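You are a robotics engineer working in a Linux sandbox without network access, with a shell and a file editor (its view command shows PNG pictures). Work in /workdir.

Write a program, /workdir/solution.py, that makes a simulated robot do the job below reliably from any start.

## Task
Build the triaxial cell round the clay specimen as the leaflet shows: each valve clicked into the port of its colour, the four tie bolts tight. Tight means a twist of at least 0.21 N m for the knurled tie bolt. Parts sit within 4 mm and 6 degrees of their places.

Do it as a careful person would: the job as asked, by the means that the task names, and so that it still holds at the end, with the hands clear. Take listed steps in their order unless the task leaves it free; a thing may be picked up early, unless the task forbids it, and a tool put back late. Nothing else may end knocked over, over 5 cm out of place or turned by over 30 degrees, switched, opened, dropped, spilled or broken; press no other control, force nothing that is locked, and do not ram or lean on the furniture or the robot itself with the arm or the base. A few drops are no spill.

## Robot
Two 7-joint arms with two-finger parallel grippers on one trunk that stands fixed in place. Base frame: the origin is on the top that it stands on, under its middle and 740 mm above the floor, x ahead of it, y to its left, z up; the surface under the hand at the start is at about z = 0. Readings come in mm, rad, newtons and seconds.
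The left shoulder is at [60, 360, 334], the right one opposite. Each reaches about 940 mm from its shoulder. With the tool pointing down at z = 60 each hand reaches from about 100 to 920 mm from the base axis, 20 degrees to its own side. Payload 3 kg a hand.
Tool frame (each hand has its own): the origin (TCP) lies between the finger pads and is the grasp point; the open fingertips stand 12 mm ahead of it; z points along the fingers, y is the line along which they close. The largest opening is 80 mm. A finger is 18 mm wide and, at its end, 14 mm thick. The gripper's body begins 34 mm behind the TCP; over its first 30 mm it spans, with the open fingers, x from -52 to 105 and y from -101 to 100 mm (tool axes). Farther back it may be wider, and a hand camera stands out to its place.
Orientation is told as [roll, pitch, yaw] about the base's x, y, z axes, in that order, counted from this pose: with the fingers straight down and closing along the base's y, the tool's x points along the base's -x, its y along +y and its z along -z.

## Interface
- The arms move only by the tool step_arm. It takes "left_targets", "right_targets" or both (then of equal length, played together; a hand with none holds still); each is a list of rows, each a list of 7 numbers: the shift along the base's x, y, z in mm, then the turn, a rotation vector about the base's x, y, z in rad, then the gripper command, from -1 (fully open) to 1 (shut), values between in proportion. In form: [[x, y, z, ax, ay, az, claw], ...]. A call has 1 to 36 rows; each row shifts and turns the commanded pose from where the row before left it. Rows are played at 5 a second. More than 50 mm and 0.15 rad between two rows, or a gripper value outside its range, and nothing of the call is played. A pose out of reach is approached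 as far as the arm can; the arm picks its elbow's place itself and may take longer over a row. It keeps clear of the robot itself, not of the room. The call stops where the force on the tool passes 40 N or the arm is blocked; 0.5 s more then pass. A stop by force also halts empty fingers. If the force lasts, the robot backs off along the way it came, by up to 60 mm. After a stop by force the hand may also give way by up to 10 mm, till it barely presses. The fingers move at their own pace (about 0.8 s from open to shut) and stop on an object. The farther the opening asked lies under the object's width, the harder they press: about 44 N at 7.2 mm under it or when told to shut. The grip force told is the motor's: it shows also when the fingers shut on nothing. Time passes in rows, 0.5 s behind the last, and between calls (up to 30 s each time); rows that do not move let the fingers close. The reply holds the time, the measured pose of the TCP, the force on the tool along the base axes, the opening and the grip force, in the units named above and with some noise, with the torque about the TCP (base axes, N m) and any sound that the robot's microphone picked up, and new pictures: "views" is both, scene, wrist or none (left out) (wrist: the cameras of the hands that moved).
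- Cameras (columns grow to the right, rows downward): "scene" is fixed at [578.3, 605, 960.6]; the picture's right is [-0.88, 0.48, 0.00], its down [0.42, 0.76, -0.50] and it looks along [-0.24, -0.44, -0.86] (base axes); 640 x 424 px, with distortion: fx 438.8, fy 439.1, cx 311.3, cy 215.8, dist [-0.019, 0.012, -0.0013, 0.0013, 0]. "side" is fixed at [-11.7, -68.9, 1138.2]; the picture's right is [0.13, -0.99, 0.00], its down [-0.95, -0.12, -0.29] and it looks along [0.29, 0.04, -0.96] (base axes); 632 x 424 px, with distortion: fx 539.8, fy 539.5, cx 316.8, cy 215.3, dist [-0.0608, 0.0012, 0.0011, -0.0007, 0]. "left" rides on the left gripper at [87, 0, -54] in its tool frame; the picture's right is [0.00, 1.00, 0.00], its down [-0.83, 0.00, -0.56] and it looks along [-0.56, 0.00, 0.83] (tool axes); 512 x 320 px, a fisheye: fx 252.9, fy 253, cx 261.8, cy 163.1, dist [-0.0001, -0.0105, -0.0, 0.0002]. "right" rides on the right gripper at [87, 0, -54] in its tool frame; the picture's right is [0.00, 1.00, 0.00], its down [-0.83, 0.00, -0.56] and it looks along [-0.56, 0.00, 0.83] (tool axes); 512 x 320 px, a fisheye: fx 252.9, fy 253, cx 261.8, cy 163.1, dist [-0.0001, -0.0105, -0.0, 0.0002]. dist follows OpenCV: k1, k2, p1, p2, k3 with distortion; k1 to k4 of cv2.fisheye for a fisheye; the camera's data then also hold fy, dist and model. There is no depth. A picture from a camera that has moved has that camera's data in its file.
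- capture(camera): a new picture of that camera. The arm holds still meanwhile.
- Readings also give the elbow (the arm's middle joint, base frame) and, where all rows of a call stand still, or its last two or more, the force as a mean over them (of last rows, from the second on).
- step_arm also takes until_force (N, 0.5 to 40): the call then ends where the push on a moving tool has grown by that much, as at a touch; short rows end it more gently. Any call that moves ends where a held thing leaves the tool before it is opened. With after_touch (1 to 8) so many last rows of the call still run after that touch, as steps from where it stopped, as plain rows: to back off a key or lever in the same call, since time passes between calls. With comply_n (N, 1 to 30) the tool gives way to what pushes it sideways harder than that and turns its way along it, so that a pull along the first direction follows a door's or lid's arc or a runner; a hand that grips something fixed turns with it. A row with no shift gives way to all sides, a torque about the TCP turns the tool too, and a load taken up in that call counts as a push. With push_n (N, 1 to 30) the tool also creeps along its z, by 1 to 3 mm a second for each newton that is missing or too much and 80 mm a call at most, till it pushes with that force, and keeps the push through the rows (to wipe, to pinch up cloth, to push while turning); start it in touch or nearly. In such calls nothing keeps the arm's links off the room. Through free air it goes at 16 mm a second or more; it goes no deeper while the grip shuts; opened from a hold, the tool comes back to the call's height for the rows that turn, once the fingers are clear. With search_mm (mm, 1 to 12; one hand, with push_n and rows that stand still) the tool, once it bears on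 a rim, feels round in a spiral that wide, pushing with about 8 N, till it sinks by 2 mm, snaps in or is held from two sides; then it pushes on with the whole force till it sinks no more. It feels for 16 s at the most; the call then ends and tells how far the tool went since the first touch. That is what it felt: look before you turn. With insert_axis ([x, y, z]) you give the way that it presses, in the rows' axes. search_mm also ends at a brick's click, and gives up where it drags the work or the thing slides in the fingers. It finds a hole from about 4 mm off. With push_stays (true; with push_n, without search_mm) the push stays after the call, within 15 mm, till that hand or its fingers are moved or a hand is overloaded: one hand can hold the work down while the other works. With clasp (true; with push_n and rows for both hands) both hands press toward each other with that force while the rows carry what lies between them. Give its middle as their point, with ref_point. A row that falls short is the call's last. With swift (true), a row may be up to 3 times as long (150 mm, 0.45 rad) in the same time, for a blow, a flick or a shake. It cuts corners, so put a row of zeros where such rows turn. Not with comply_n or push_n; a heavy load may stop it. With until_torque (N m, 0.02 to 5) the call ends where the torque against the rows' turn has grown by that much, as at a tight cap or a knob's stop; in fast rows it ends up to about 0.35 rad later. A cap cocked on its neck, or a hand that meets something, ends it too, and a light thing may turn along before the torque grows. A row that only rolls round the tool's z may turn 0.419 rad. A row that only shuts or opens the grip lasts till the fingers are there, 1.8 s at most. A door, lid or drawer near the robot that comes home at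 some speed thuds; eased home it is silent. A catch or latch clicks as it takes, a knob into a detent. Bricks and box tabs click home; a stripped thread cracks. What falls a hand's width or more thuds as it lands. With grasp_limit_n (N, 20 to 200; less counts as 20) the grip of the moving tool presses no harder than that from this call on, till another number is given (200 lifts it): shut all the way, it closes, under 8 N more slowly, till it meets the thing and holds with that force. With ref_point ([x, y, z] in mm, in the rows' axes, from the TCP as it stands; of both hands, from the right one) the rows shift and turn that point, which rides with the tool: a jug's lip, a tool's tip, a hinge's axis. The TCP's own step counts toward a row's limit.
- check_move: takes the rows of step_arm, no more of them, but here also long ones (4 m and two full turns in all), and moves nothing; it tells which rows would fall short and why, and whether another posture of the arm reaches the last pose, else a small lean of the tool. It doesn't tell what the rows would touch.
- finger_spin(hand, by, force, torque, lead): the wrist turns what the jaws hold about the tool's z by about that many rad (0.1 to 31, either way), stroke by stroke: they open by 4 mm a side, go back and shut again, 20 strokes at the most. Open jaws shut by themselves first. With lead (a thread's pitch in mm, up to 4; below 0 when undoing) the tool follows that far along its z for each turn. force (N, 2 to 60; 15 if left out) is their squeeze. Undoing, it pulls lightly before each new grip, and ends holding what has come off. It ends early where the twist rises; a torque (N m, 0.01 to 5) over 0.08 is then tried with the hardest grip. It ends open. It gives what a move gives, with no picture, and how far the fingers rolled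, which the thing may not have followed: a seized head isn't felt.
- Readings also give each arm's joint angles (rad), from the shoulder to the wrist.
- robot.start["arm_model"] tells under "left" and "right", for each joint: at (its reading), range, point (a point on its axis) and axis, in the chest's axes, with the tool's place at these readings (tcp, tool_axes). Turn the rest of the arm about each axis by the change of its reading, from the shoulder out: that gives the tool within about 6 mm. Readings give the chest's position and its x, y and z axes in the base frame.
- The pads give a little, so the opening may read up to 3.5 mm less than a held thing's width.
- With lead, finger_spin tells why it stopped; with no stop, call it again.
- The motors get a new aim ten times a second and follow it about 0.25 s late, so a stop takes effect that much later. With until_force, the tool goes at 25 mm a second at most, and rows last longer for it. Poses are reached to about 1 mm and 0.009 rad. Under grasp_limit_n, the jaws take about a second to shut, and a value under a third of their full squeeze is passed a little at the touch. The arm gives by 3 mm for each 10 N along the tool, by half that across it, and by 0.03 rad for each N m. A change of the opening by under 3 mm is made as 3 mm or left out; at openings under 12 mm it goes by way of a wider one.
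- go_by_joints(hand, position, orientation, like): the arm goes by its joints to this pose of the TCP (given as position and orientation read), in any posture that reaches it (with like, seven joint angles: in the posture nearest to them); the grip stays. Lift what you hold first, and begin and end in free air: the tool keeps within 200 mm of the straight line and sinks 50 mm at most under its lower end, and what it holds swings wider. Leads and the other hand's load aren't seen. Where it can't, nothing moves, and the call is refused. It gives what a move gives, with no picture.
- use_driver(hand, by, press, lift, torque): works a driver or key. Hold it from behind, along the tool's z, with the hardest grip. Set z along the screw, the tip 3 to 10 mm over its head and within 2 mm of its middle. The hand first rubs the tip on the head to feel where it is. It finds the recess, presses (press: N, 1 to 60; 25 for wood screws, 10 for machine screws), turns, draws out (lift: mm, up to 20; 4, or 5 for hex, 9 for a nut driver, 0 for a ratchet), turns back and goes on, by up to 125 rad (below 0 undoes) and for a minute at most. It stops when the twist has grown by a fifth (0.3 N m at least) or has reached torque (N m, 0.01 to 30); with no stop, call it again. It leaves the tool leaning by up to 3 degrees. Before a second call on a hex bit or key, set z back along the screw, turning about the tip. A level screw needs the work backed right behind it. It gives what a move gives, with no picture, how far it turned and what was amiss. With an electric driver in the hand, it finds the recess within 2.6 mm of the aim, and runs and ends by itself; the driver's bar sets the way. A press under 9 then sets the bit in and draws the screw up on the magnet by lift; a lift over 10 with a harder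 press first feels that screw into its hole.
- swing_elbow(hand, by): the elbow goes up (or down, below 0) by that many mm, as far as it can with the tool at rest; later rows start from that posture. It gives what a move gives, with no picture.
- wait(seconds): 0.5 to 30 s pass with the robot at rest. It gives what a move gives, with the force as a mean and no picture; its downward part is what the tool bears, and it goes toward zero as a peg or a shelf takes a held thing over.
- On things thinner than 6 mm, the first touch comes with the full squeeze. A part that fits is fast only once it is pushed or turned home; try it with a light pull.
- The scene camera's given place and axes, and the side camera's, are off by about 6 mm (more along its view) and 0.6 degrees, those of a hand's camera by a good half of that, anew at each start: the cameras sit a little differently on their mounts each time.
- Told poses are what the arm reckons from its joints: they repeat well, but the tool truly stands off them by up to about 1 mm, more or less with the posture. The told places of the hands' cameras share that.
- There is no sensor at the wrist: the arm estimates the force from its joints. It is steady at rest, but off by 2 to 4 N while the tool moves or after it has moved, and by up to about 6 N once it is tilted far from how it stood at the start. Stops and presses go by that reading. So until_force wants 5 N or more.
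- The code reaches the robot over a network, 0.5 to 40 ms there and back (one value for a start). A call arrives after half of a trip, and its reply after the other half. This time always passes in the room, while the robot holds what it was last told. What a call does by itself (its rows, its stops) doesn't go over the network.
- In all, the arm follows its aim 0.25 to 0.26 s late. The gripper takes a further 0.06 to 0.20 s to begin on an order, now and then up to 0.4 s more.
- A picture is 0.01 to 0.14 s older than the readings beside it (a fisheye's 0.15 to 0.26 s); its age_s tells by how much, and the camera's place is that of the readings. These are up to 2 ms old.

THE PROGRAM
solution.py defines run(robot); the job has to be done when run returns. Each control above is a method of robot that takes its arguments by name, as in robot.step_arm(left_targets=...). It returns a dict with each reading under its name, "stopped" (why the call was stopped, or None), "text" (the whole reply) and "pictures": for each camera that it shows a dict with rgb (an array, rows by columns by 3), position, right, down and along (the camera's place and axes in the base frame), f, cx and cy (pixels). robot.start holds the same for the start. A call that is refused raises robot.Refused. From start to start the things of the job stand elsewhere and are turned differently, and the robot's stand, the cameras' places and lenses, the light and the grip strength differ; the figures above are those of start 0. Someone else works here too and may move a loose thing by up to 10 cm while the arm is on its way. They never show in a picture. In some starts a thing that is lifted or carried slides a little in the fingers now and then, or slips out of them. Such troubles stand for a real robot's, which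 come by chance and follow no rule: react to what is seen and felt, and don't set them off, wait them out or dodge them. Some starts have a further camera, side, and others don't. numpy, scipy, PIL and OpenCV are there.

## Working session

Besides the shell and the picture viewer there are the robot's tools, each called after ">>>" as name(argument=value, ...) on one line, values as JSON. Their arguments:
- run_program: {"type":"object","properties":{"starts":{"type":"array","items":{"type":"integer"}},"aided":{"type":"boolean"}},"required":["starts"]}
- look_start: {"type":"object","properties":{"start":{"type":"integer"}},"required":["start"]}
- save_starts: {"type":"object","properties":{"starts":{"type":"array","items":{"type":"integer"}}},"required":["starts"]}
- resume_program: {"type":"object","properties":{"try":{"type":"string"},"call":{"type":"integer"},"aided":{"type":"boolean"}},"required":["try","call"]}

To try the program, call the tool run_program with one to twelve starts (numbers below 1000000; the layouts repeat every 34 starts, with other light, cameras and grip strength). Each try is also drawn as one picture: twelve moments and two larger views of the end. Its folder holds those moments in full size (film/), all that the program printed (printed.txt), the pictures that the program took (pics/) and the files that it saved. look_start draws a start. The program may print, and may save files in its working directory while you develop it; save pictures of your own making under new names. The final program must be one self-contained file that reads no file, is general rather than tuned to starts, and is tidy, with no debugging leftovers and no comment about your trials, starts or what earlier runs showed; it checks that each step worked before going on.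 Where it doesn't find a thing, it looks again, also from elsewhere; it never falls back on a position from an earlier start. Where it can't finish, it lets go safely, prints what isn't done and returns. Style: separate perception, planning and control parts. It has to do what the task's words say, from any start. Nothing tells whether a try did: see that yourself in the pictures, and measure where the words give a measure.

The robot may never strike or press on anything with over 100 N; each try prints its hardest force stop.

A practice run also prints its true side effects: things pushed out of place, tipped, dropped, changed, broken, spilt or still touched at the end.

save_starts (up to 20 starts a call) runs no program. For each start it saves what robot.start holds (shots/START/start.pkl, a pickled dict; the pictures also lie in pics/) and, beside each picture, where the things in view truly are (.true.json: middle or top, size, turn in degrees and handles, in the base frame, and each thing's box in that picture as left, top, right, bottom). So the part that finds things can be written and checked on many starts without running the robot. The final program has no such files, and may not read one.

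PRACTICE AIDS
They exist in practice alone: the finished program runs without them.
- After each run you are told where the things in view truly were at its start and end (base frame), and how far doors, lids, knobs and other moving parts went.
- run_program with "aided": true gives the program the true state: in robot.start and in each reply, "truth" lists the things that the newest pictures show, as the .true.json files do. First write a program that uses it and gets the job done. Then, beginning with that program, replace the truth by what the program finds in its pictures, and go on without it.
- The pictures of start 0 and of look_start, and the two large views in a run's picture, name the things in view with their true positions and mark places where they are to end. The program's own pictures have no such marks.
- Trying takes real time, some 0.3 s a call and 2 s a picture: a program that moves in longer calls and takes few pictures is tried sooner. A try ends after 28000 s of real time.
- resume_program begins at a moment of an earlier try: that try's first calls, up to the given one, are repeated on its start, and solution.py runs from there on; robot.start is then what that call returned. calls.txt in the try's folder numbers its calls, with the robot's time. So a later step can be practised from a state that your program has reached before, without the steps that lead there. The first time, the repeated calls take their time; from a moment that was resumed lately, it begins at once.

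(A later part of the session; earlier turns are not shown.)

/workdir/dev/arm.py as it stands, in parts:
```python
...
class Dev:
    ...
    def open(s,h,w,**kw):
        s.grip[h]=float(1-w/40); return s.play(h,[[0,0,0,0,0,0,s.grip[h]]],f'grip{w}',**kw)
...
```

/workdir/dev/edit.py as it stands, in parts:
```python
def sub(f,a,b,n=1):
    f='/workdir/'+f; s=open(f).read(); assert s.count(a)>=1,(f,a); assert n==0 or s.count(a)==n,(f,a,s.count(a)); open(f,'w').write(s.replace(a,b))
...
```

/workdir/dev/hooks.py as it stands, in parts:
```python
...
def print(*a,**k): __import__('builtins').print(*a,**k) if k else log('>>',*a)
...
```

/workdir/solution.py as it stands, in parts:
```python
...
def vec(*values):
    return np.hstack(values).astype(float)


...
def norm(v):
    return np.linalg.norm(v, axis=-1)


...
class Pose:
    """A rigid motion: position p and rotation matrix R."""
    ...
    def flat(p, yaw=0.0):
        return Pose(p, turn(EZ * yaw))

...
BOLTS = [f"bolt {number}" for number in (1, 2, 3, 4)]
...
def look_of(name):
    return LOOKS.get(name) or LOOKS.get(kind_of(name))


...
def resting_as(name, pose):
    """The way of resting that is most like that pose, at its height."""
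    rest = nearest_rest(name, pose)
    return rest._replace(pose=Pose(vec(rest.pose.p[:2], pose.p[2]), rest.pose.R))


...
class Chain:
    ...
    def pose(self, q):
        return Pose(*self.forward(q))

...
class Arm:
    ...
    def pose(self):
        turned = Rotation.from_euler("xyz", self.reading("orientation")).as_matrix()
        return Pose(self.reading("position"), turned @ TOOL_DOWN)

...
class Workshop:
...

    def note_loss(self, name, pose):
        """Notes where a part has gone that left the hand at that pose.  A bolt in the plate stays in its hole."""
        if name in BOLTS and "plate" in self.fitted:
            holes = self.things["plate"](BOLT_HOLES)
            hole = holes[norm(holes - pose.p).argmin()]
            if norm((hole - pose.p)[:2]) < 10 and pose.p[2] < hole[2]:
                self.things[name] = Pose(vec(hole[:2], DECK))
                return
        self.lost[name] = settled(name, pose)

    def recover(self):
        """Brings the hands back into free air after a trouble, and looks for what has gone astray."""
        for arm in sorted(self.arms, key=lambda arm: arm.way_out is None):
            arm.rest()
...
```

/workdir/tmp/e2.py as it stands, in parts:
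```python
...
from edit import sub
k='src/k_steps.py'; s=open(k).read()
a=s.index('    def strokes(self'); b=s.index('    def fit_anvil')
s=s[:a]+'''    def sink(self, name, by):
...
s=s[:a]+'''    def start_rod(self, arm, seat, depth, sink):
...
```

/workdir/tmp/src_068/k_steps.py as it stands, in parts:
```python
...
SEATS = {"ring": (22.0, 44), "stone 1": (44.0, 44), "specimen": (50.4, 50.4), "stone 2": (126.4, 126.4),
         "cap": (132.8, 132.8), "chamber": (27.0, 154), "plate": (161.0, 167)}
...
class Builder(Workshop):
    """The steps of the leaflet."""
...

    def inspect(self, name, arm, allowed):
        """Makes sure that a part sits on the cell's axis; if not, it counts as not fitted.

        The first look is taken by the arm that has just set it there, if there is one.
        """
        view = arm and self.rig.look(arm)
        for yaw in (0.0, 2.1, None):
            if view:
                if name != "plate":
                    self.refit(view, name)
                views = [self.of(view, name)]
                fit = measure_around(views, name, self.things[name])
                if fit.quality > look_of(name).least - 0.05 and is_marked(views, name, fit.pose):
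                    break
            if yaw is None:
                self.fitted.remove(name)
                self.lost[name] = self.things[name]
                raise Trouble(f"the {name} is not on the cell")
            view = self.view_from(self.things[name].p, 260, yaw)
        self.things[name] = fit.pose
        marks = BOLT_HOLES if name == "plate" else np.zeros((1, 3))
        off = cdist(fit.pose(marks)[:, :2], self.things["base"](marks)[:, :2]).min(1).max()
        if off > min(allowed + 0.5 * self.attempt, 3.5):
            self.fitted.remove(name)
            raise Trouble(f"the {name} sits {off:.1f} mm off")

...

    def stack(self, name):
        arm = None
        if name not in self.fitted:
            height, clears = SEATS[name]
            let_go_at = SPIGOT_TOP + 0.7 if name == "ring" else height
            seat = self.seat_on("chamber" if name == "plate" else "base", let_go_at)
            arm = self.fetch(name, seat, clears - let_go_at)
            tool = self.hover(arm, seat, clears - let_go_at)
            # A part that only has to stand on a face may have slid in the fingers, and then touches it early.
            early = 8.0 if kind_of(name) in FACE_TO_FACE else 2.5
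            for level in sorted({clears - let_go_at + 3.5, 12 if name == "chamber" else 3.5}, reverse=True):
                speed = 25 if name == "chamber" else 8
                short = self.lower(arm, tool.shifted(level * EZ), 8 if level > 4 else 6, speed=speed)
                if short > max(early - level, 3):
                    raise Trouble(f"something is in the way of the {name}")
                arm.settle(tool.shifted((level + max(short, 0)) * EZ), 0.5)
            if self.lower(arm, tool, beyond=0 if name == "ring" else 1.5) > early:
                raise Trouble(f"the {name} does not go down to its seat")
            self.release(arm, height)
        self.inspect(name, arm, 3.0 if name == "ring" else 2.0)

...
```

```bash
cd /workdir; cat > tmp/e.py <<'EOF'
import sys
sys.path.insert(0,'/workdir/dev')
from edit import *
sub('k_steps.py','''    def inspect(self, name, arm, allowed):
''','''    def note_loss(self, name, pose):
        """A part of the stack that has left the hand over the cell's axis is also looked for on its seat."""
        if name in SEATS and norm((pose.p - self.things["base"].p)[:2]) < 20:
            self.lost[name] = Pose.flat(vec(pose.p[:2], SEATS[name][0]), pose.yaw)
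        else:
            super().note_loss(name, pose)

    def lies_on_seat(self, name):
        seat = vec(self.things["base"].p[:2], SEATS[name][0])
        return name in self.things and norm(self.things[name].p - seat) < 3

    def inspect(self, name, arm, allowed):
''')
sub('k_steps.py','''    def stack(self, name):
        arm = None
''','''    def stack(self, name):
        """Sets a part on the cell.  A ring that has dropped round the spigot by itself is left there."""
        arm = None
        if name == "ring" and name not in self.fitted and self.lies_on_seat(name):
            self.fitted.append(name)
''')
EOF
cat dev/edit.py | head -20; python3 tmp/e.py && ./build.sh && diff -r tmp/src_068 src; awk 'length>120' solution.py | wc -l; python3 -c "
import solution as s, numpy as np
b=s.Builder.__new__(s.Builder); b.lost={}; b.fitted=[]; b.things={'base':s.Pose.flat(s.vec(430,160,0),0.3)}
b.note_loss('stone 1', s.Pose.flat(s.vec(431,162,47),0.1)); print(b.lost['stone 1'].p)
b.note_loss('cap', s.Pose.flat(s.vec(331,162,247),0.1)); print(b.lost['cap'].p)
b.note_loss('bolt 1' if 'bolt 1' in s.BOLTS else s.BOLTS[0], s.Pose.flat(s.vec(431,162,247),0.1)); print(list(b.lost))
print(b.lies_on_seat('ring')); b.things['ring']=s.Pose.flat(s.vec(431,161,22),0); print(b.lies_on_seat('ring'))
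for n in s.SEATS: print(n, s.resting_as(n, s.Pose.flat(s.vec(1,2,s.SEATS[n][0]),0)).pose.p)
"; python3 -m pyflakes solution.py 2>/dev/null | head; md5sum solution.py; wc -l solution.py
```

```text
def sub(f,a,b,n=1):
    f='/workdir/'+f; s=open(f).read(); assert s.count(a)>=1,(f,a); assert n==0 or s.count(a)==n,(f,a,s.count(a)); open(f,'w').write(s.replace(a,b))
def cut(f,a,b,new):
    f='/workdir/'+f; s=open(f).read(); i=s.index(a); k=s.index(b,i); open(f,'w').write(s[:i]+new+s[k:])
0
[431. 162.   0.]
[331. 162.   0.]
['stone 1', 'cap', 'bolt 1']
be59ea0d12e770d89e15258b10d92191  solution.py
3090 solution.py
Traceback (most recent call last):
  File "/workdir/tmp/e.py", line 4, in <module>
    sub('k_steps.py','''    def inspect(self, name, arm, allowed):
    ~~~^^^^^^^^^^^^^^^^^^^^^^^^^^^^^^^^^^^^^^^^^^^^^^^^^^^^^^^^^^^
    ''','''    def note_loss(self, name, pose):
    ^^^^^^^^^^^^^^^^^^^^^^^^^^^^^^^^^^^^^^^^^^^
    ...<10 lines>...
        def inspect(self, name, arm, allowed):
        ^^^^^^^^^^^^^^^^^^^^^^^^^^^^^^^^^^^^^^
    ''')
    ^^^^
  File "/workdir/dev/edit.py", line 2, in sub
    f='/workdir/'+f; s=open(f).read(); assert s.count(a)>=1,(f,a); assert n==0 or s.count(a)==n,(f,a,s.count(a)); open(f,'w').write(s.replace(a,b))
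                       ~~~~^^^
FileNotFoundError: [Errno 2] No such file or directory: '/workdir/k_steps.py'
Traceback (most recent call last):
  File "<string>", line 7, in <module>
    print(b.lies_on_seat('ring')); b.things['ring']=s.Pose.flat(s.vec(431,161,22),0); print(b.lies_on_seat('ring'))
          ^^^^^^^^^^^^^^
AttributeError: 'Builder' object has no attribute 'lies_on_seat'
```

```bash
cd /workdir; sed -i "s#sub('k_steps.py'#sub('src/k_steps.py'#" tmp/e.py; python3 tmp/e.py && ./build.sh; diff -r tmp/src_068 src; awk 'length>120' solution.py | wc -l; python3 -c "
import solution as s, numpy as np
b=s.Builder.__new__(s.Builder); b.lost={}; b.fitted=[]; b.things={'base':s.Pose.flat(s.vec(430,160,0),0.3)}
b.note_loss('stone 1', s.Pose.flat(s.vec(431,162,47),0.1)); print(b.lost['stone 1'].p)
b.note_loss('cap', s.Pose.flat(s.vec(331,162,247),0.1)); print(b.lost['cap'].p)
b.note_loss(s.BOLTS[0], s.Pose.flat(s.vec(431,162,247),0.1)); print(list(b.lost))
print(b.lies_on_seat('ring')); b.things['ring']=s.Pose.flat(s.vec(431,161,22),0); print(b.lies_on_seat('ring'))
for n in s.SEATS: print(n, s.resting_as(n, s.Pose.flat(s.vec(1,2,s.SEATS[n][0]),0)).pose.p, [round(float(r.pose.p[2]),1) for r in s.look_of(n).rests])
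"; sed -n 23,36p src/d4_stock.py; python3 -m pyflakes solution.py 2>/dev/null | head; md5sum solution.py; rm -rf tmp/src_069; cp -r src tmp/src_069; cp solution.py tmp/solution_069.py; grep -n "truth\|open(\|pickle\|imwrite" solution.py
```

```text
3104 solution.py
diff -r tmp/src_068/k_steps.py src/k_steps.py
177a178,188
>     def note_loss(self, name, pose):
>         """A part of the stack that has left the hand over the cell's axis is also looked for on its seat."""
>         if name in SEATS and norm((pose.p - self.things["base"].p)[:2]) < 20:
>             self.lost[name] = Pose.flat(vec(pose.p[:2], SEATS[name][0]), pose.yaw)
>         else:
>             super().note_loss(name, pose)
> 
>     def lies_on_seat(self, name):
>         seat = vec(self.things["base"].p[:2], SEATS[name][0])
>         return name in self.things and norm(self.things[name].p - seat) < 3
> 
284a296
>         """Sets a part on the cell.  A ring that has dropped round the spigot by itself is left there."""
285a298,299
>         if name == "ring" and name not in self.fitted and self.lies_on_seat(name):
>             self.fitted.append(name)
0
[431. 162.  44.]
[331. 162.   0.]
['stone 1', 'cap', 'bolt 1']
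False
True
ring [ 0.  0. 22.] [17.0, 0.0]
stone 1 [ 0.  0. 44.] [17.0, 0.0]
specimen [ 0.   0.  50.4] [0.0, 19.0]
stone 2 [  0.    0.  126.4] [17.0, 0.0]
cap [  0.    0.  132.8] [0.0, 21.0, 19.0]
chamber [ 0.  0. 27.] [0.0, 46.0]
plate [  0.   0. 161.] [0.0]
def hiding_places(name, things, centre, reach):
    """Trials for a part that may have fallen over, and may lie on top of a flat thing or lean on it."""
    look = look_of(name)
    trials = [(rest, centre, reach) for rest in (*look.rests, *look.leanings)]
    loose = [rest for rest in look.rests if rest.pose.axis[2] < 0.8 or rest.pose.p[2] == 0]
    for flat in FLAT_THINGS:
        if flat in things and flat != name and norm((things[flat].p - centre)[:2]) < np.max(reach) + 120:
            top = SHAPES[flat][0].at(things[flat])
            extent = np.abs(top.pose.R) @ top.half
            trials += [(rest._replace(pose=rest.pose.shifted((top.pose.p + extent) * EZ)), top.pose.p, extent[:2])
                       for rest in loose]
    return trials


ae6a4e17661b914e9a74c299a92bef54  solution.py
```

>>> run_program(starts=[172,173,175,176,178,179])

```text
start 172: the program ran to its end; ended at 1846 s after 1324 calls; force stops 1, the hardest at 40 N; side effects: none; picture: runs/069_start172/film.png
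truly, at the start (base frame, mm): cell base middle [331.0, 38.0, 22.0], turned -89.0 degrees; porous stone middle [206.0, 259.0, 20.0], turned -98.0 degrees; porous stone middle [196.0, 190.0, 20.0], turned -98.0 degrees; clay specimen middle [360.0, 388.0, 38.0], turned 140.0 degrees; specimen top cap middle [409.0, 174.0, 11.0], turned 46.0 degrees; seal ring middle [219.0, 353.0, 20.0], turned -98.0 degrees; clear chamber middle [428.0, 276.0, 70.0], turned -2.0 degrees; top plate middle [390.0, -138.0, 23.0], turned -85.0 degrees; loading piston middle [316.0, -396.0, 64.0], turned -86.0 degrees; piston anvil middle [421.0, -291.0, 11.0], turned -123.0 degrees; red valve middle [180.0, 7.0, 9.0], turned -126.0 degrees; blue valve middle [489.0, -2.0, 9.0], turned -41.0 degrees; green valve middle [505.0, -257.0, 9.0], turned -57.0 degrees; yellow valve middle [489.0, -160.0, 9.0], turned 171.0 degrees; knurled tie bolt middle [366.0, -393.0, 102.0], turned -86.0 degrees; knurled tie bolt middle [415.0, -390.0, 102.0], turned -86.0 degrees
truly, at the end (base frame, mm): cell base middle [328.0, 38.0, 22.0], turned -91.0 degrees; porous stone middle [351.0, 39.0, 47.0], turned 140.0 degrees; porous stone middle [352.0, 38.0, 129.0], turned -129.0 degrees; clay specimen middle [351.0, 39.0, 88.0], turned 48.0 degrees; specimen top cap middle [352.0, 39.0, 143.0], turned -17.0 degrees; seal ring middle [352.0, 38.0, 24.0], turned 37.0 degrees; clear chamber middle [353.0, 37.0, 97.0], turned -33.0 degrees; top plate middle [352.0, 37.0, 184.0], turned -92.0 degrees; loading piston middle [352.0, 38.0, 206.0], turned -130.0 degrees; piston anvil middle [352.0, 38.0, 263.0], turned -109.0 degrees; red valve middle [262.0, 97.0, 35.0], turned -151.0 degrees; blue valve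 middle [261.0, 59.0, 36.0], turned -87.0 degrees; green valve middle [260.0, 21.0, 35.0], turned -168.0 degrees; yellow valve middle [259.0, -17.0, 35.0], turned 157.0 degrees; knurled tie bolt middle [397.0, 81.0, 107.0], turned 156.0 degrees; knurled tie bolt middle [395.0, -7.0, 107.0], turned 62.0 degrees
Trouble: the right hand was stopped: stopped in row 4 (right hand): the held thing left the tool; the commanded pose is now the measured one.
Trouble: the stone 1 sits 2.2 mm off.
Trouble: the right hand was stopped: stopped in row 4 (right hand): the held thing left the tool; the commanded pose is now the measured one.
The cell is built.

start 173: the program ran to its end; ended at 1718 s after 1281 calls; force stops 0; side effects: none; picture: runs/069_start173/film.png
truly, at the start (base frame, mm): cell base middle [368.0, -62.0, 22.0], turned -89.0 degrees; porous stone middle [174.0, 141.0, 20.0], turned -72.0 degrees; porous stone middle [196.0, 75.0, 20.0], turned -72.0 degrees; clay specimen middle [342.0, 148.0, 38.0], turned 25.0 degrees; specimen top cap middle [312.0, 264.0, 11.0], turned -68.0 degrees; seal ring middle [144.0, 232.0, 20.0], turned -72.0 degrees; clear chamber middle [519.0, 271.0, 70.0], turned 5.0 degrees; top plate middle [389.0, -233.0, 23.0], turned -107.0 degrees; loading piston middle [317.0, -465.0, 64.0], turned -77.0 degrees; piston anvil middle [593.0, -321.0, 11.0], turned 19.0 degrees; red valve middle [398.0, -351.0, 9.0], turned -95.0 degrees; blue valve middle [158.0, -250.0, 9.0], turned 112.0 degrees; green valve middle [483.0, -207.0, 9.0], turned 64.0 degrees; yellow valve middle [201.0, -76.0, 9.0], turned -176.0 degrees; knurled tie bolt middle [365.0, -454.0, 102.0], turned -77.0 degrees; knurled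 tie bolt middle [414.0, -442.0, 102.0], turned -77.0 degrees
truly, at the end (base frame, mm): cell base middle [365.0, -61.0, 22.0], turned -92.0 degrees; porous stone middle [388.0, -61.0, 47.0], turned -119.0 degrees; porous stone middle [389.0, -61.0, 129.0], turned -89.0 degrees; clay specimen middle [389.0, -62.0, 88.0], turned -7.0 degrees; specimen top cap middle [390.0, -62.0, 143.0], turned -131.0 degrees; seal ring middle [389.0, -61.0, 24.0], turned -43.0 degrees; clear chamber middle [388.0, -62.0, 97.0], turned 16.0 degrees; top plate middle [389.0, -62.0, 184.0], turned -91.0 degrees; loading piston middle [388.0, -62.0, 206.0], turned -17.0 degrees; piston anvil middle [388.0, -62.0, 263.0], turned 124.0 degrees; red valve middle [299.0, -2.0, 35.0], turned -150.0 degrees; blue valve middle [298.0, -40.0, 35.0], turned -136.0 degrees; green valve middle [296.0, -78.0, 35.0], turned 103.0 degrees; yellow valve middle [295.0, -116.0, 35.0], turned 162.0 degrees; knurled tie bolt middle [346.0, -16.0, 107.0], turned -81.0 degrees; knurled tie bolt middle [344.0, -104.0, 107.0], turned -101.0 degrees
The cell is built.

start 175: the program ran to its end; ended at 1849 s after 1329 calls; force stops 0; side effects: none; picture: runs/069_start175/film.png
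truly, at the start (base frame, mm): cell base middle [314.0, 40.0, 22.0], turned -95.0 degrees; porous stone middle [263.0, 315.0, 20.0], turned -81.0 degrees; porous stone middle [274.0, 246.0, 20.0], turned -81.0 degrees; clay specimen middle [141.0, 85.0, 38.0], turned -120.0 degrees; specimen top cap middle [548.0, 409.0, 11.0], turned 173.0 degrees; seal ring middle [249.0, 409.0, 20.0], turned -81.0 degrees; clear chamber middle [452.0, 335.0, 70.0], turned 107.0 degrees; top plate middle [430.0, -162.0, 23.0], turned 0.0 degrees; loading piston middle [238.0, -354.0, 64.0], turned -85.0 degrees; piston anvil middle [339.0, -109.0, 11.0], turned -30.0 degrees; red valve middle [212.0, -201.0, 9.0], turned 135.0 degrees; blue valve middle [496.0, 7.0, 9.0], turned 101.0 degrees; green valve middle [295.0, -166.0, 9.0], turned 25.0 degrees; yellow valve middle [165.0, -284.0, 9.0], turned -166.0 degrees; knurled tie bolt middle [288.0, -350.0, 102.0], turned -85.0 degrees; knurled tie bolt middle [338.0, -346.0, 102.0], turned -85.0 degrees
truly, at the end (base frame, mm): cell base middle [313.0, 40.0, 22.0], turned -98.0 degrees; porous stone middle [336.0, 37.0, 47.0], turned 20.0 degrees; porous stone middle [336.0, 36.0, 129.0], turned -98.0 degrees; clay specimen middle [337.0, 37.0, 88.0], turned 148.0 degrees; specimen top cap middle [337.0, 36.0, 143.0], turned 125.0 degrees; seal ring middle [336.0, 37.0, 24.0], turned -53.0 degrees; clear chamber middle [336.0, 37.0, 97.0], turned 103.0 degrees; top plate middle [336.0, 37.0, 184.0], turned -8.0 degrees; loading piston middle [336.0, 36.0, 206.0], turned -114.0 degrees; piston anvil middle [336.0, 37.0, 263.0], turned -91.0 degrees; red valve middle [253.0, 105.0, 35.0], turned -18.0 degrees; blue valve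 middle [248.0, 68.0, 35.0], turned 162.0 degrees; green valve middle [243.0, 30.0, 35.0], turned -130.0 degrees; yellow valve middle [238.0, -8.0, 35.0], turned -180.0 degrees; knurled tie bolt middle [374.0, -13.0, 107.0], turned -88.0 degrees; knurled tie bolt middle [287.0, -1.0, 107.0], turned -59.0 degrees
The cell is built.

start 176: the program ran to its end; ended at 2132 s after 1500 calls; force stops 1, the hardest at 40 N; side effects: none; picture: runs/069_start176/film.png
truly, at the start (base frame, mm): cell base middle [295.0, 110.0, 22.0], turned 88.0 degrees; porous stone middle [278.0, 365.0, 20.0], turned -84.0 degrees; porous stone middle [286.0, 295.0, 20.0], turned -84.0 degrees; clay specimen middle [140.0, 267.0, 38.0], turned 75.0 degrees; specimen top cap middle [464.0, 459.0, 11.0], turned -76.0 degrees; seal ring middle [269.0, 459.0, 20.0], turned -84.0 degrees; clear chamber middle [431.0, 279.0, 70.0], turned -149.0 degrees; top plate middle [386.0, -78.0, 23.0], turned 175.0 degrees; loading piston middle [329.0, -319.0, 64.0], turned -67.0 degrees; piston anvil middle [471.0, 36.0, 11.0], turned 10.0 degrees; red valve middle [232.0, -209.0, 9.0], turned -109.0 degrees; blue valve middle [487.0, 133.0, 9.0], turned -110.0 degrees; green valve middle [147.0, -60.0, 9.0], turned 165.0 degrees; yellow valve middle [486.0, -127.0, 9.0], turned 71.0 degrees; knurled tie bolt middle [375.0, -300.0, 102.0], turned -67.0 degrees; knurled tie bolt middle [421.0, -281.0, 102.0], turned -67.0 degrees
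truly, at the end (base frame, mm): cell base middle [294.0, 107.0, 22.0], turned 87.0 degrees; porous stone middle [271.0, 107.0, 47.0], turned 35.0 degrees; porous stone middle [270.0, 108.0, 129.0], turned -100.0 degrees; clay specimen middle [270.0, 108.0, 88.0], turned 75.0 degrees; specimen top cap middle [270.0, 107.0, 143.0], turned -92.0 degrees; seal ring middle [270.0, 107.0, 24.0], turned -55.0 degrees; clear chamber middle [270.0, 108.0, 97.0], turned -178.0 degrees; top plate middle [270.0, 108.0, 184.0], turned 176.0 degrees; loading piston middle [269.0, 108.0, 206.0], turned -5.0 degrees; piston anvil middle [270.0, 109.0, 262.0], turned -20.0 degrees; red valve middle [359.0, 46.0, 35.0], turned 130.0 degrees; blue valve middle [361.0, 84.0, 35.0], turned 164.0 degrees; green valve middle [363.0, 122.0, 35.0], turned 101.0 degrees; yellow valve middle [365.0, 160.0, 35.0], turned 179.0 degrees; knurled tie bolt middle [311.0, 62.0, 107.0], turned 62.0 degrees; knurled tie bolt middle [228.0, 155.0, 107.0], turned 127.0 degrees
Trouble: the bolt 1 does not find its way in.
The cell is built.

start 178: the program ran to its end; ended at 2109 s after 1562 calls; force stops 0; side effects: none; picture: runs/069_start178/film.png
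truly, at the start (base frame, mm): cell base middle [337.0, -152.0, 22.0], turned 10.0 degrees; porous stone middle [186.0, 96.0, 20.0], turned -106.0 degrees; porous stone middle [167.0, 28.0, 20.0], turned -106.0 degrees; clay specimen middle [478.0, -49.0, 38.0], turned 78.0 degrees; specimen top cap middle [324.0, 9.0, 11.0], turned -120.0 degrees; seal ring middle [212.0, 187.0, 20.0], turned -106.0 degrees; clear chamber middle [435.0, 183.0, 70.0], turned -12.0 degrees; top plate middle [435.0, -341.0, 23.0], turned 97.0 degrees; loading piston middle [251.0, -513.0, 64.0], turned -91.0 degrees; piston anvil middle [272.0, -615.0, 11.0], turned 156.0 degrees; red valve middle [304.0, -454.0, 9.0], turned -99.0 degrees; blue valve middle [192.0, -150.0, 9.0], turned -169.0 degrees; green valve middle [181.0, -214.0, 9.0], turned -166.0 degrees; yellow valve middle [319.0, -389.0, 9.0], turned -6.0 degrees; knurled tie bolt middle [301.0, -514.0, 102.0], turned -91.0 degrees; knurled tie bolt middle [351.0, -514.0, 102.0], turned -91.0 degrees
truly, at the end (base frame, mm): cell base middle [336.0, -151.0, 22.0], turned 7.0 degrees; porous stone middle [333.0, -128.0, 47.0], turned -138.0 degrees; porous stone middle [333.0, -128.0, 130.0], turned 176.0 degrees; clay specimen middle [332.0, -127.0, 88.0], turned 76.0 degrees; specimen top cap middle [333.0, -128.0, 143.0], turned -167.0 degrees; seal ring middle [333.0, -128.0, 24.0], turned 71.0 degrees; clear chamber middle [334.0, -128.0, 97.0], turned -29.0 degrees; top plate middle [333.0, -128.0, 184.0], turned 97.0 degrees; loading piston middle [251.0, -513.0, 64.0], turned -91.0 degrees; piston anvil middle [272.0, -615.0, 11.0], turned 156.0 degrees; red valve middle [288.0, -226.0, 35.0], turned -153.0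 degrees; blue valve middle [326.0, -221.0, 35.0], turned 13.0 degrees; green valve middle [364.0, -217.0, 35.0], turned 132.0 degrees; yellow valve middle [401.0, -212.0, 35.0], turned 163.0 degrees; knurled tie bolt middle [295.0, -177.0, 107.0], turned 47.0 degrees; knurled tie bolt middle [372.0, -79.0, 107.0], turned -93.0 degrees
Trouble: the right hand was stopped: stopped in row 5 (right hand): the held thing left the tool; the commanded pose is now the measured one.
Trouble: the right arm was stopped on its way: stopped (right hand): the held thing left the tool; the commanded pose is now the measured one.
Trouble: the piston is not where it was.
Trouble: no hand has room at the piston.
Trouble: go_by_joints was refused: it found no way there; nothing moved.
Trouble: go_by_joints was refused: it found no way there; nothing moved.
Trouble: go_by_joints was refused: it found no way there; nothing moved.
Trouble: go_by_joints was refused: it found no way there; nothing moved.
Trouble: go_by_joints was refused: it found no way there; nothing moved.
Trouble: no hand has room at the piston.
Stopped: no hand has room at the piston. Not done: piston, anvil

start 179: the program ran to its end; ended at 1891 s after 1358 calls; force stops 0; side effects: none; picture: runs/069_start179/film.png
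truly, at the start (base frame, mm): cell base middle [266.0, 143.0, 22.0], turned -83.0 degrees; porous stone middle [328.0, 365.0, 20.0], turned -106.0 degrees; porous stone middle [308.0, 298.0, 20.0], turned -106.0 degrees; clay specimen middle [439.0, -68.0, 38.0], turned 151.0 degrees; specimen top cap middle [264.0, 565.0, 11.0], turned -122.0 degrees; seal ring middle [354.0, 457.0, 20.0], turned -106.0 degrees; clear chamber middle [548.0, 450.0, 70.0], turned 96.0 degrees; top plate middle [455.0, 129.0, 23.0], turned -6.0 degrees; loading piston middle [354.0, -224.0, 64.0], turned -81.0 degrees; piston anvil middle [279.0, -214.0, 11.0], turned 124.0 degrees; red valve middle [505.0, -118.0, 9.0], turned 3.0 degrees; blue valve middle [159.0, -261.0, 9.0], turned -101.0 degrees; green valve middle [174.0, -145.0, 9.0], turned -98.0 degrees; yellow valve middle [373.0, -32.0, 9.0], turned -66.0 degrees; knurled tie bolt middle [403.0, -216.0, 102.0], turned -81.0 degrees; knurled tie bolt middle [452.0, -207.0, 102.0], turned -81.0 degrees
truly, at the end (base frame, mm): cell base middle [263.0, 144.0, 22.0], turned -84.0 degrees; porous stone middle [286.0, 149.0, 47.0], turned 162.0 degrees; porous stone middle [286.0, 147.0, 129.0], turned -108.0 degrees; clay specimen middle [286.0, 147.0, 88.0], turned -180.0 degrees; specimen top cap middle [286.0, 147.0, 143.0], turned -109.0 degrees; seal ring middle [286.0, 147.0, 24.0], turned 162.0 degrees; clear chamber middle [286.0, 146.0, 97.0], turned 169.0 degrees; top plate middle [287.0, 147.0, 184.0], turned 5.0 degrees; loading piston middle [286.0, 147.0, 206.0], turned -19.0 degrees; piston anvil middle [286.0, 147.0, 262.0], turned -160.0 degrees; red valve middle [190.0, 194.0, 35.0], turned 19.0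 degrees; blue valve middle [193.0, 157.0, 35.0], turned -67.0 degrees; green valve middle [197.0, 119.0, 35.0], turned -110.0 degrees; yellow valve middle [201.0, 81.0, 35.0], turned 163.0 degrees; knurled tie bolt middle [239.0, 186.0, 107.0], turned -6.0 degrees; knurled tie bolt middle [335.0, 107.0, 107.0], turned 68.0 degrees
The cell is built.
```

```bash
cd /workdir; d=runs/069_start178; ls $d $d/pics | tail -40; grep -n "capture\|go_by_joints" $d/calls.txt | tail -32 | cut -c1-230; sed -n 1,60p src/j_job.py | grep -n "homes" ; grep -n "self.homes" src/*.py
```

```text
703_left.json
703_left.png
711_right.json
711_right.png
716_right.json
716_right.png
726_right.json
726_right.png
732_right.json
732_right.png
737_left.json
737_left.png
752_right.json
752_right.png
757_left.json
757_left.png
761_left.json
761_left.png
788_right.json
788_right.png
799_right.json
799_right.png
804_right.json
804_right.png
826_right.json
826_right.png
837_right.json
837_right.png
841_right.json
841_right.png
871_right.json
871_right.png
880_right.json
880_right.png
886_right.json
886_right.png
911_left.json
911_left.png
974_left.json
974_left.png
1427:1427 2012.4 s go_by_joints
1429:1429 2013.4 s capture
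1431:1431 2016.5 s go_by_joints
1433:1433 2017.5 s capture
1435:1435 2019.7 s go_by_joints
1442:1442 2029.4 s go_by_joints
1444:1444 2030.4 s capture
1446:1446 2033.4 s go_by_joints
1447:1447 2034.4 s go_by_joints
1462:1462 2048.7 s go_by_joints
1464:1464 2049.7 s capture
1466:1466 2052.7 s go_by_joints
1467:1467 2054.9 s go_by_joints
1469:1469 2056.0 s capture
1471:1471 2058.6 s go_by_joints
1472:1472 2059.8 s go_by_joints
1479:1479 2068.3 s go_by_joints
1481:1481 2069.4 s capture
1483:1483 2074.4 s go_by_joints
1485:1485 2075.5 s capture
1487:1487 2079.1 s go_by_joints
1488:1488 2081.8 s go_by_joints
1490:1490 2082.9 s capture
1492:1492 2089.8 s go_by_joints
1494:1494 2090.9 s capture
1496:1496 2093.2 s go_by_joints
1497:1497 2094.5 s go_by_joints
1499:1499 2095.6 s capture
1501:1501 2097.8 s go_by_joints
1502:1502 2099.2 s go_by_joints
1504:1504 2100.2 s capture
1507:1507 2109.1 s go_by_joints
18:        self.homes = {}
src/j_job.py:18:        self.homes = {}
src/j_job.py:162:        self.homes = {name: holes[norm(holes - pose.p).argmin()]
src/k_steps.py:254:            return self.homes[name], EZ
src/k_steps.py:257:        may_go_home = name in self.homes and arm.grip.use == "fit" and arm.troubles_with_hold < 4
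src/k_steps.py:263:        self.things[name] = Pose(self.homes[name])
```

View /workdir/runs/069_start178/film.png

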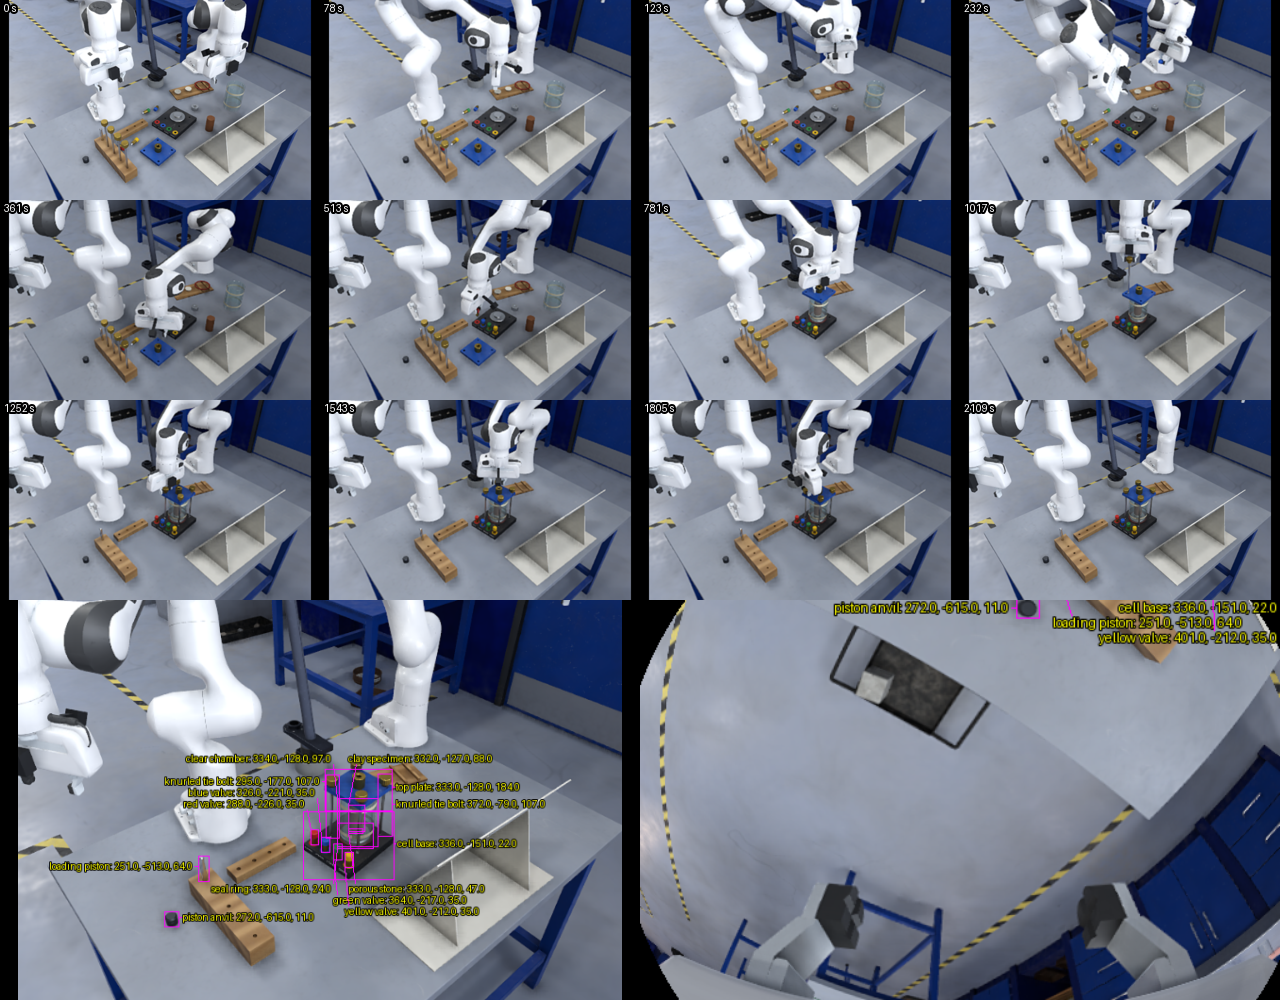

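```bash
cd /workdir; d=runs/069_start178; ls $d/pics | grep png | sort -n | tail -36 | tr '\n' ' '; sed -n 150,164p src/j_job.py; cat > tmp/p.py <<'EOF'
import sys, json, glob, re, numpy as np, cv2, time
sys.path.insert(0,'/workdir')
import solution as s
d='runs/069_start178/pics/'
fs=sorted(glob.glob(d+'*.png'), key=lambda f:int(re.match(r'\d+',f.split('/')[-1]).group()))
fs=[f for f in fs if int(re.match(r'\d+',f.split('/')[-1]).group())>1340][:16]
ims=[]
for f in fs:
    im=cv2.imread(f); im=cv2.resize(im,(512,320)); cv2.putText(im,f.split('/')[-1],(5,20),0,0.7,(0,255,255),2); ims.append(im)
while len(ims)%4: ims.append(ims[0]*0)
cv2.imwrite('tmp/c.png',np.vstack([np.hstack(ims[i:i+4]) for i in range(0,len(ims),4)]))
print(open(fs[0][:-4]+'.json').read()[:600])
EOF
python3 tmp/p.py; grep -n "class View" -A32 src/d1_view.py; grep -n "def measure_around" -A16 src/*.py; grep -n '"piston"' src/d2_looks.py src/d4_stock.py; grep -n "^IN_RACK" src/*.py
```

```text
1231_left.png 1276_left.png 1321_left.png 1342_left.png 1363_left.png 1384_left.png 1405_right.png 1411_right.png 1416_right.png 1421_right.png 1427_left.png 1430_left.png 1433_left.png 1436_left.png 1439_left.png 1442_left.png 1447_right.png 1450_right.png 1453_right.png 1456_right.png 1459_right.png 1462_right.png 1468_right.png 1476_right.png 1481_right.png 1504_right.png 1508_right.png 1529_right.png 1571_right.png 1576_right.png 1598_right.png 1602_right.png 1607_right.png 1611_right.png 1616_right.png 1621_right.png         views = self.survey()
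        stock = take_stock(views)
        if len(stock) <= len(STOCK):
            views += self.survey(np.pi / 2)
            stock = take_stock(views)
        if not {"base", "leaflet", "bolt rack"} <= set(stock):
            raise Trouble("the base, the leaflet or the bolt rack is not seen")
        self.things.update(stock)
        for arm in self.arms[::-1]:
            self.calibrate(arm)
        self.things.update(take_stock(views), base=self.things["base"])
        holes = self.things["bolt rack"](RACK_HOLES + RACK_FLOOR * EZ)
        self.homes = {name: holes[norm(holes - pose.p).argmin()]
                      for name, pose in self.things.items() if kind_of(name) in RODS}

{"position": [329.4, -6.0, 294.5], "right": [0.8673, 0.4977, -0.003], "down": [0.4117, -0.7139, 0.5664], "along": [0.2798, -0.4925, -0.8241], "f": 252.9, "cx": 261.8, "cy": 163.1, "fy": 253.0, "dist": [-0.0001, -0.0105, -0.0, 0.0002], "model": "fisheye", "age_s": 0.2}
44:class View:
45-    """A picture from a hand's fisheye camera, with the camera's place."""
46-
47-    def __init__(self, picture, eye, opening, robot_spheres):
48-        self.eye, self.told = eye, told_camera(picture)
49-        self.focus, self.centre = vec(picture["f"], picture["fy"]), vec(picture["cx"], picture["cy"])
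50-        self.lens = vec(np.array(picture["dist"])[::-1], 1)
51-        self.rgb = picture["rgb"]
52-        self.layers = {}
53-        self.depth = self._free_depth(opening, robot_spheres)
54-        self.clear = self.depth == FAR_OFF
55-
56-    @property
57-    def camera(self):
58-        return self.told * self.eye.correction
59-
60-    @property
61-    def tool(self):
62-        return self.told * self.eye.mount.inverse()
63-
64-    def pixels(self, points, camera=None):
65-        camera = camera or self.camera
66-        local = (points - camera.p) @ camera.R
67-        radius = np.hypot(local[..., 0], local[..., 1]) + 1e-9
68-        angle = np.arctan2(radius, local[..., 2])
69-        bent = angle * np.polyval(self.lens, np.minimum(angle, 1.4) ** 2)
70-        return self.centre + self.focus * local[..., :2] * (bent / radius)[..., None]
71-
72-    def _free_depth(self, opening, robot_spheres):
73-        """How far each pixel sees before it meets the robot; the lens's black corners see nothing."""
74-        depth, camera = np.full(self.rgb.shape[:2], FAR_OFF, np.float32), self.camera
75-        outlines = []
76-        for *centre, radius in robot_spheres:
src/d3_find.py:138:def measure_around(views, name, guess):
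src/d3_find.py-139-    """Measures a part that rests on the table, from several starts round the guess if need be."""
src/d3_find.py-140-    best = measure(views, name, guess, reach=6)
src/d3_find.py-141-    for shift in np.vstack([circle(4, 0, 6), circle(8, 0, 8)]):
src/d3_find.py-142-        if best.quality > 0.65:
src/d3_find.py-143-            break
src/d3_find.py-144-        fit = measure(views, name, guess.shifted(shift), reach=6)
src/d3_find.py-145-        if fit.quality > best.quality + 0.08:
src/d3_find.py-146-            best = fit
src/d3_find.py-147-    return best
src/d3_find.py-148-
src/d3_find.py-149-
src/d3_find.py-150-def mishaps(name, held):
src/d3_find.py-151-    """How a part may have slid or swung in the fingers: poses to start from, and the spread round them."""
src/d3_find.py-152-    if kind_of(name) in ("stone", *STUBBY):
src/d3_find.py-153-        return [held.shifted(-by * held.axis) for by in (2, 4, 6, 9, 12)], vec(0.4, 0.3, 2, 0.003, 0.01, 0.003)
src/d3_find.py-154-    if name == "piston":
src/d2_looks.py:181:        "piston": Look([upright([edge_clue([(5.5, 114.5)], spacing=2)], 6), on_its_side("piston", piston)],
src/d2_looks.py:183:                       leanings=[on_its_side("piston", piston, slope, 0.06) for slope in (0.25, 0.5, 0.75)],
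src/d4_stock.py:58:    if name == "piston" and np.median(SHAPES["leaflet"][0].at(things["leaflet"]).distance(core)) < 14:
src/d4_stock.py:136:        things["piston"] = LOOKS["piston"].rests[0].pose.shifted(holes[cdist(holes, bolts).min(1).argmax()])
```

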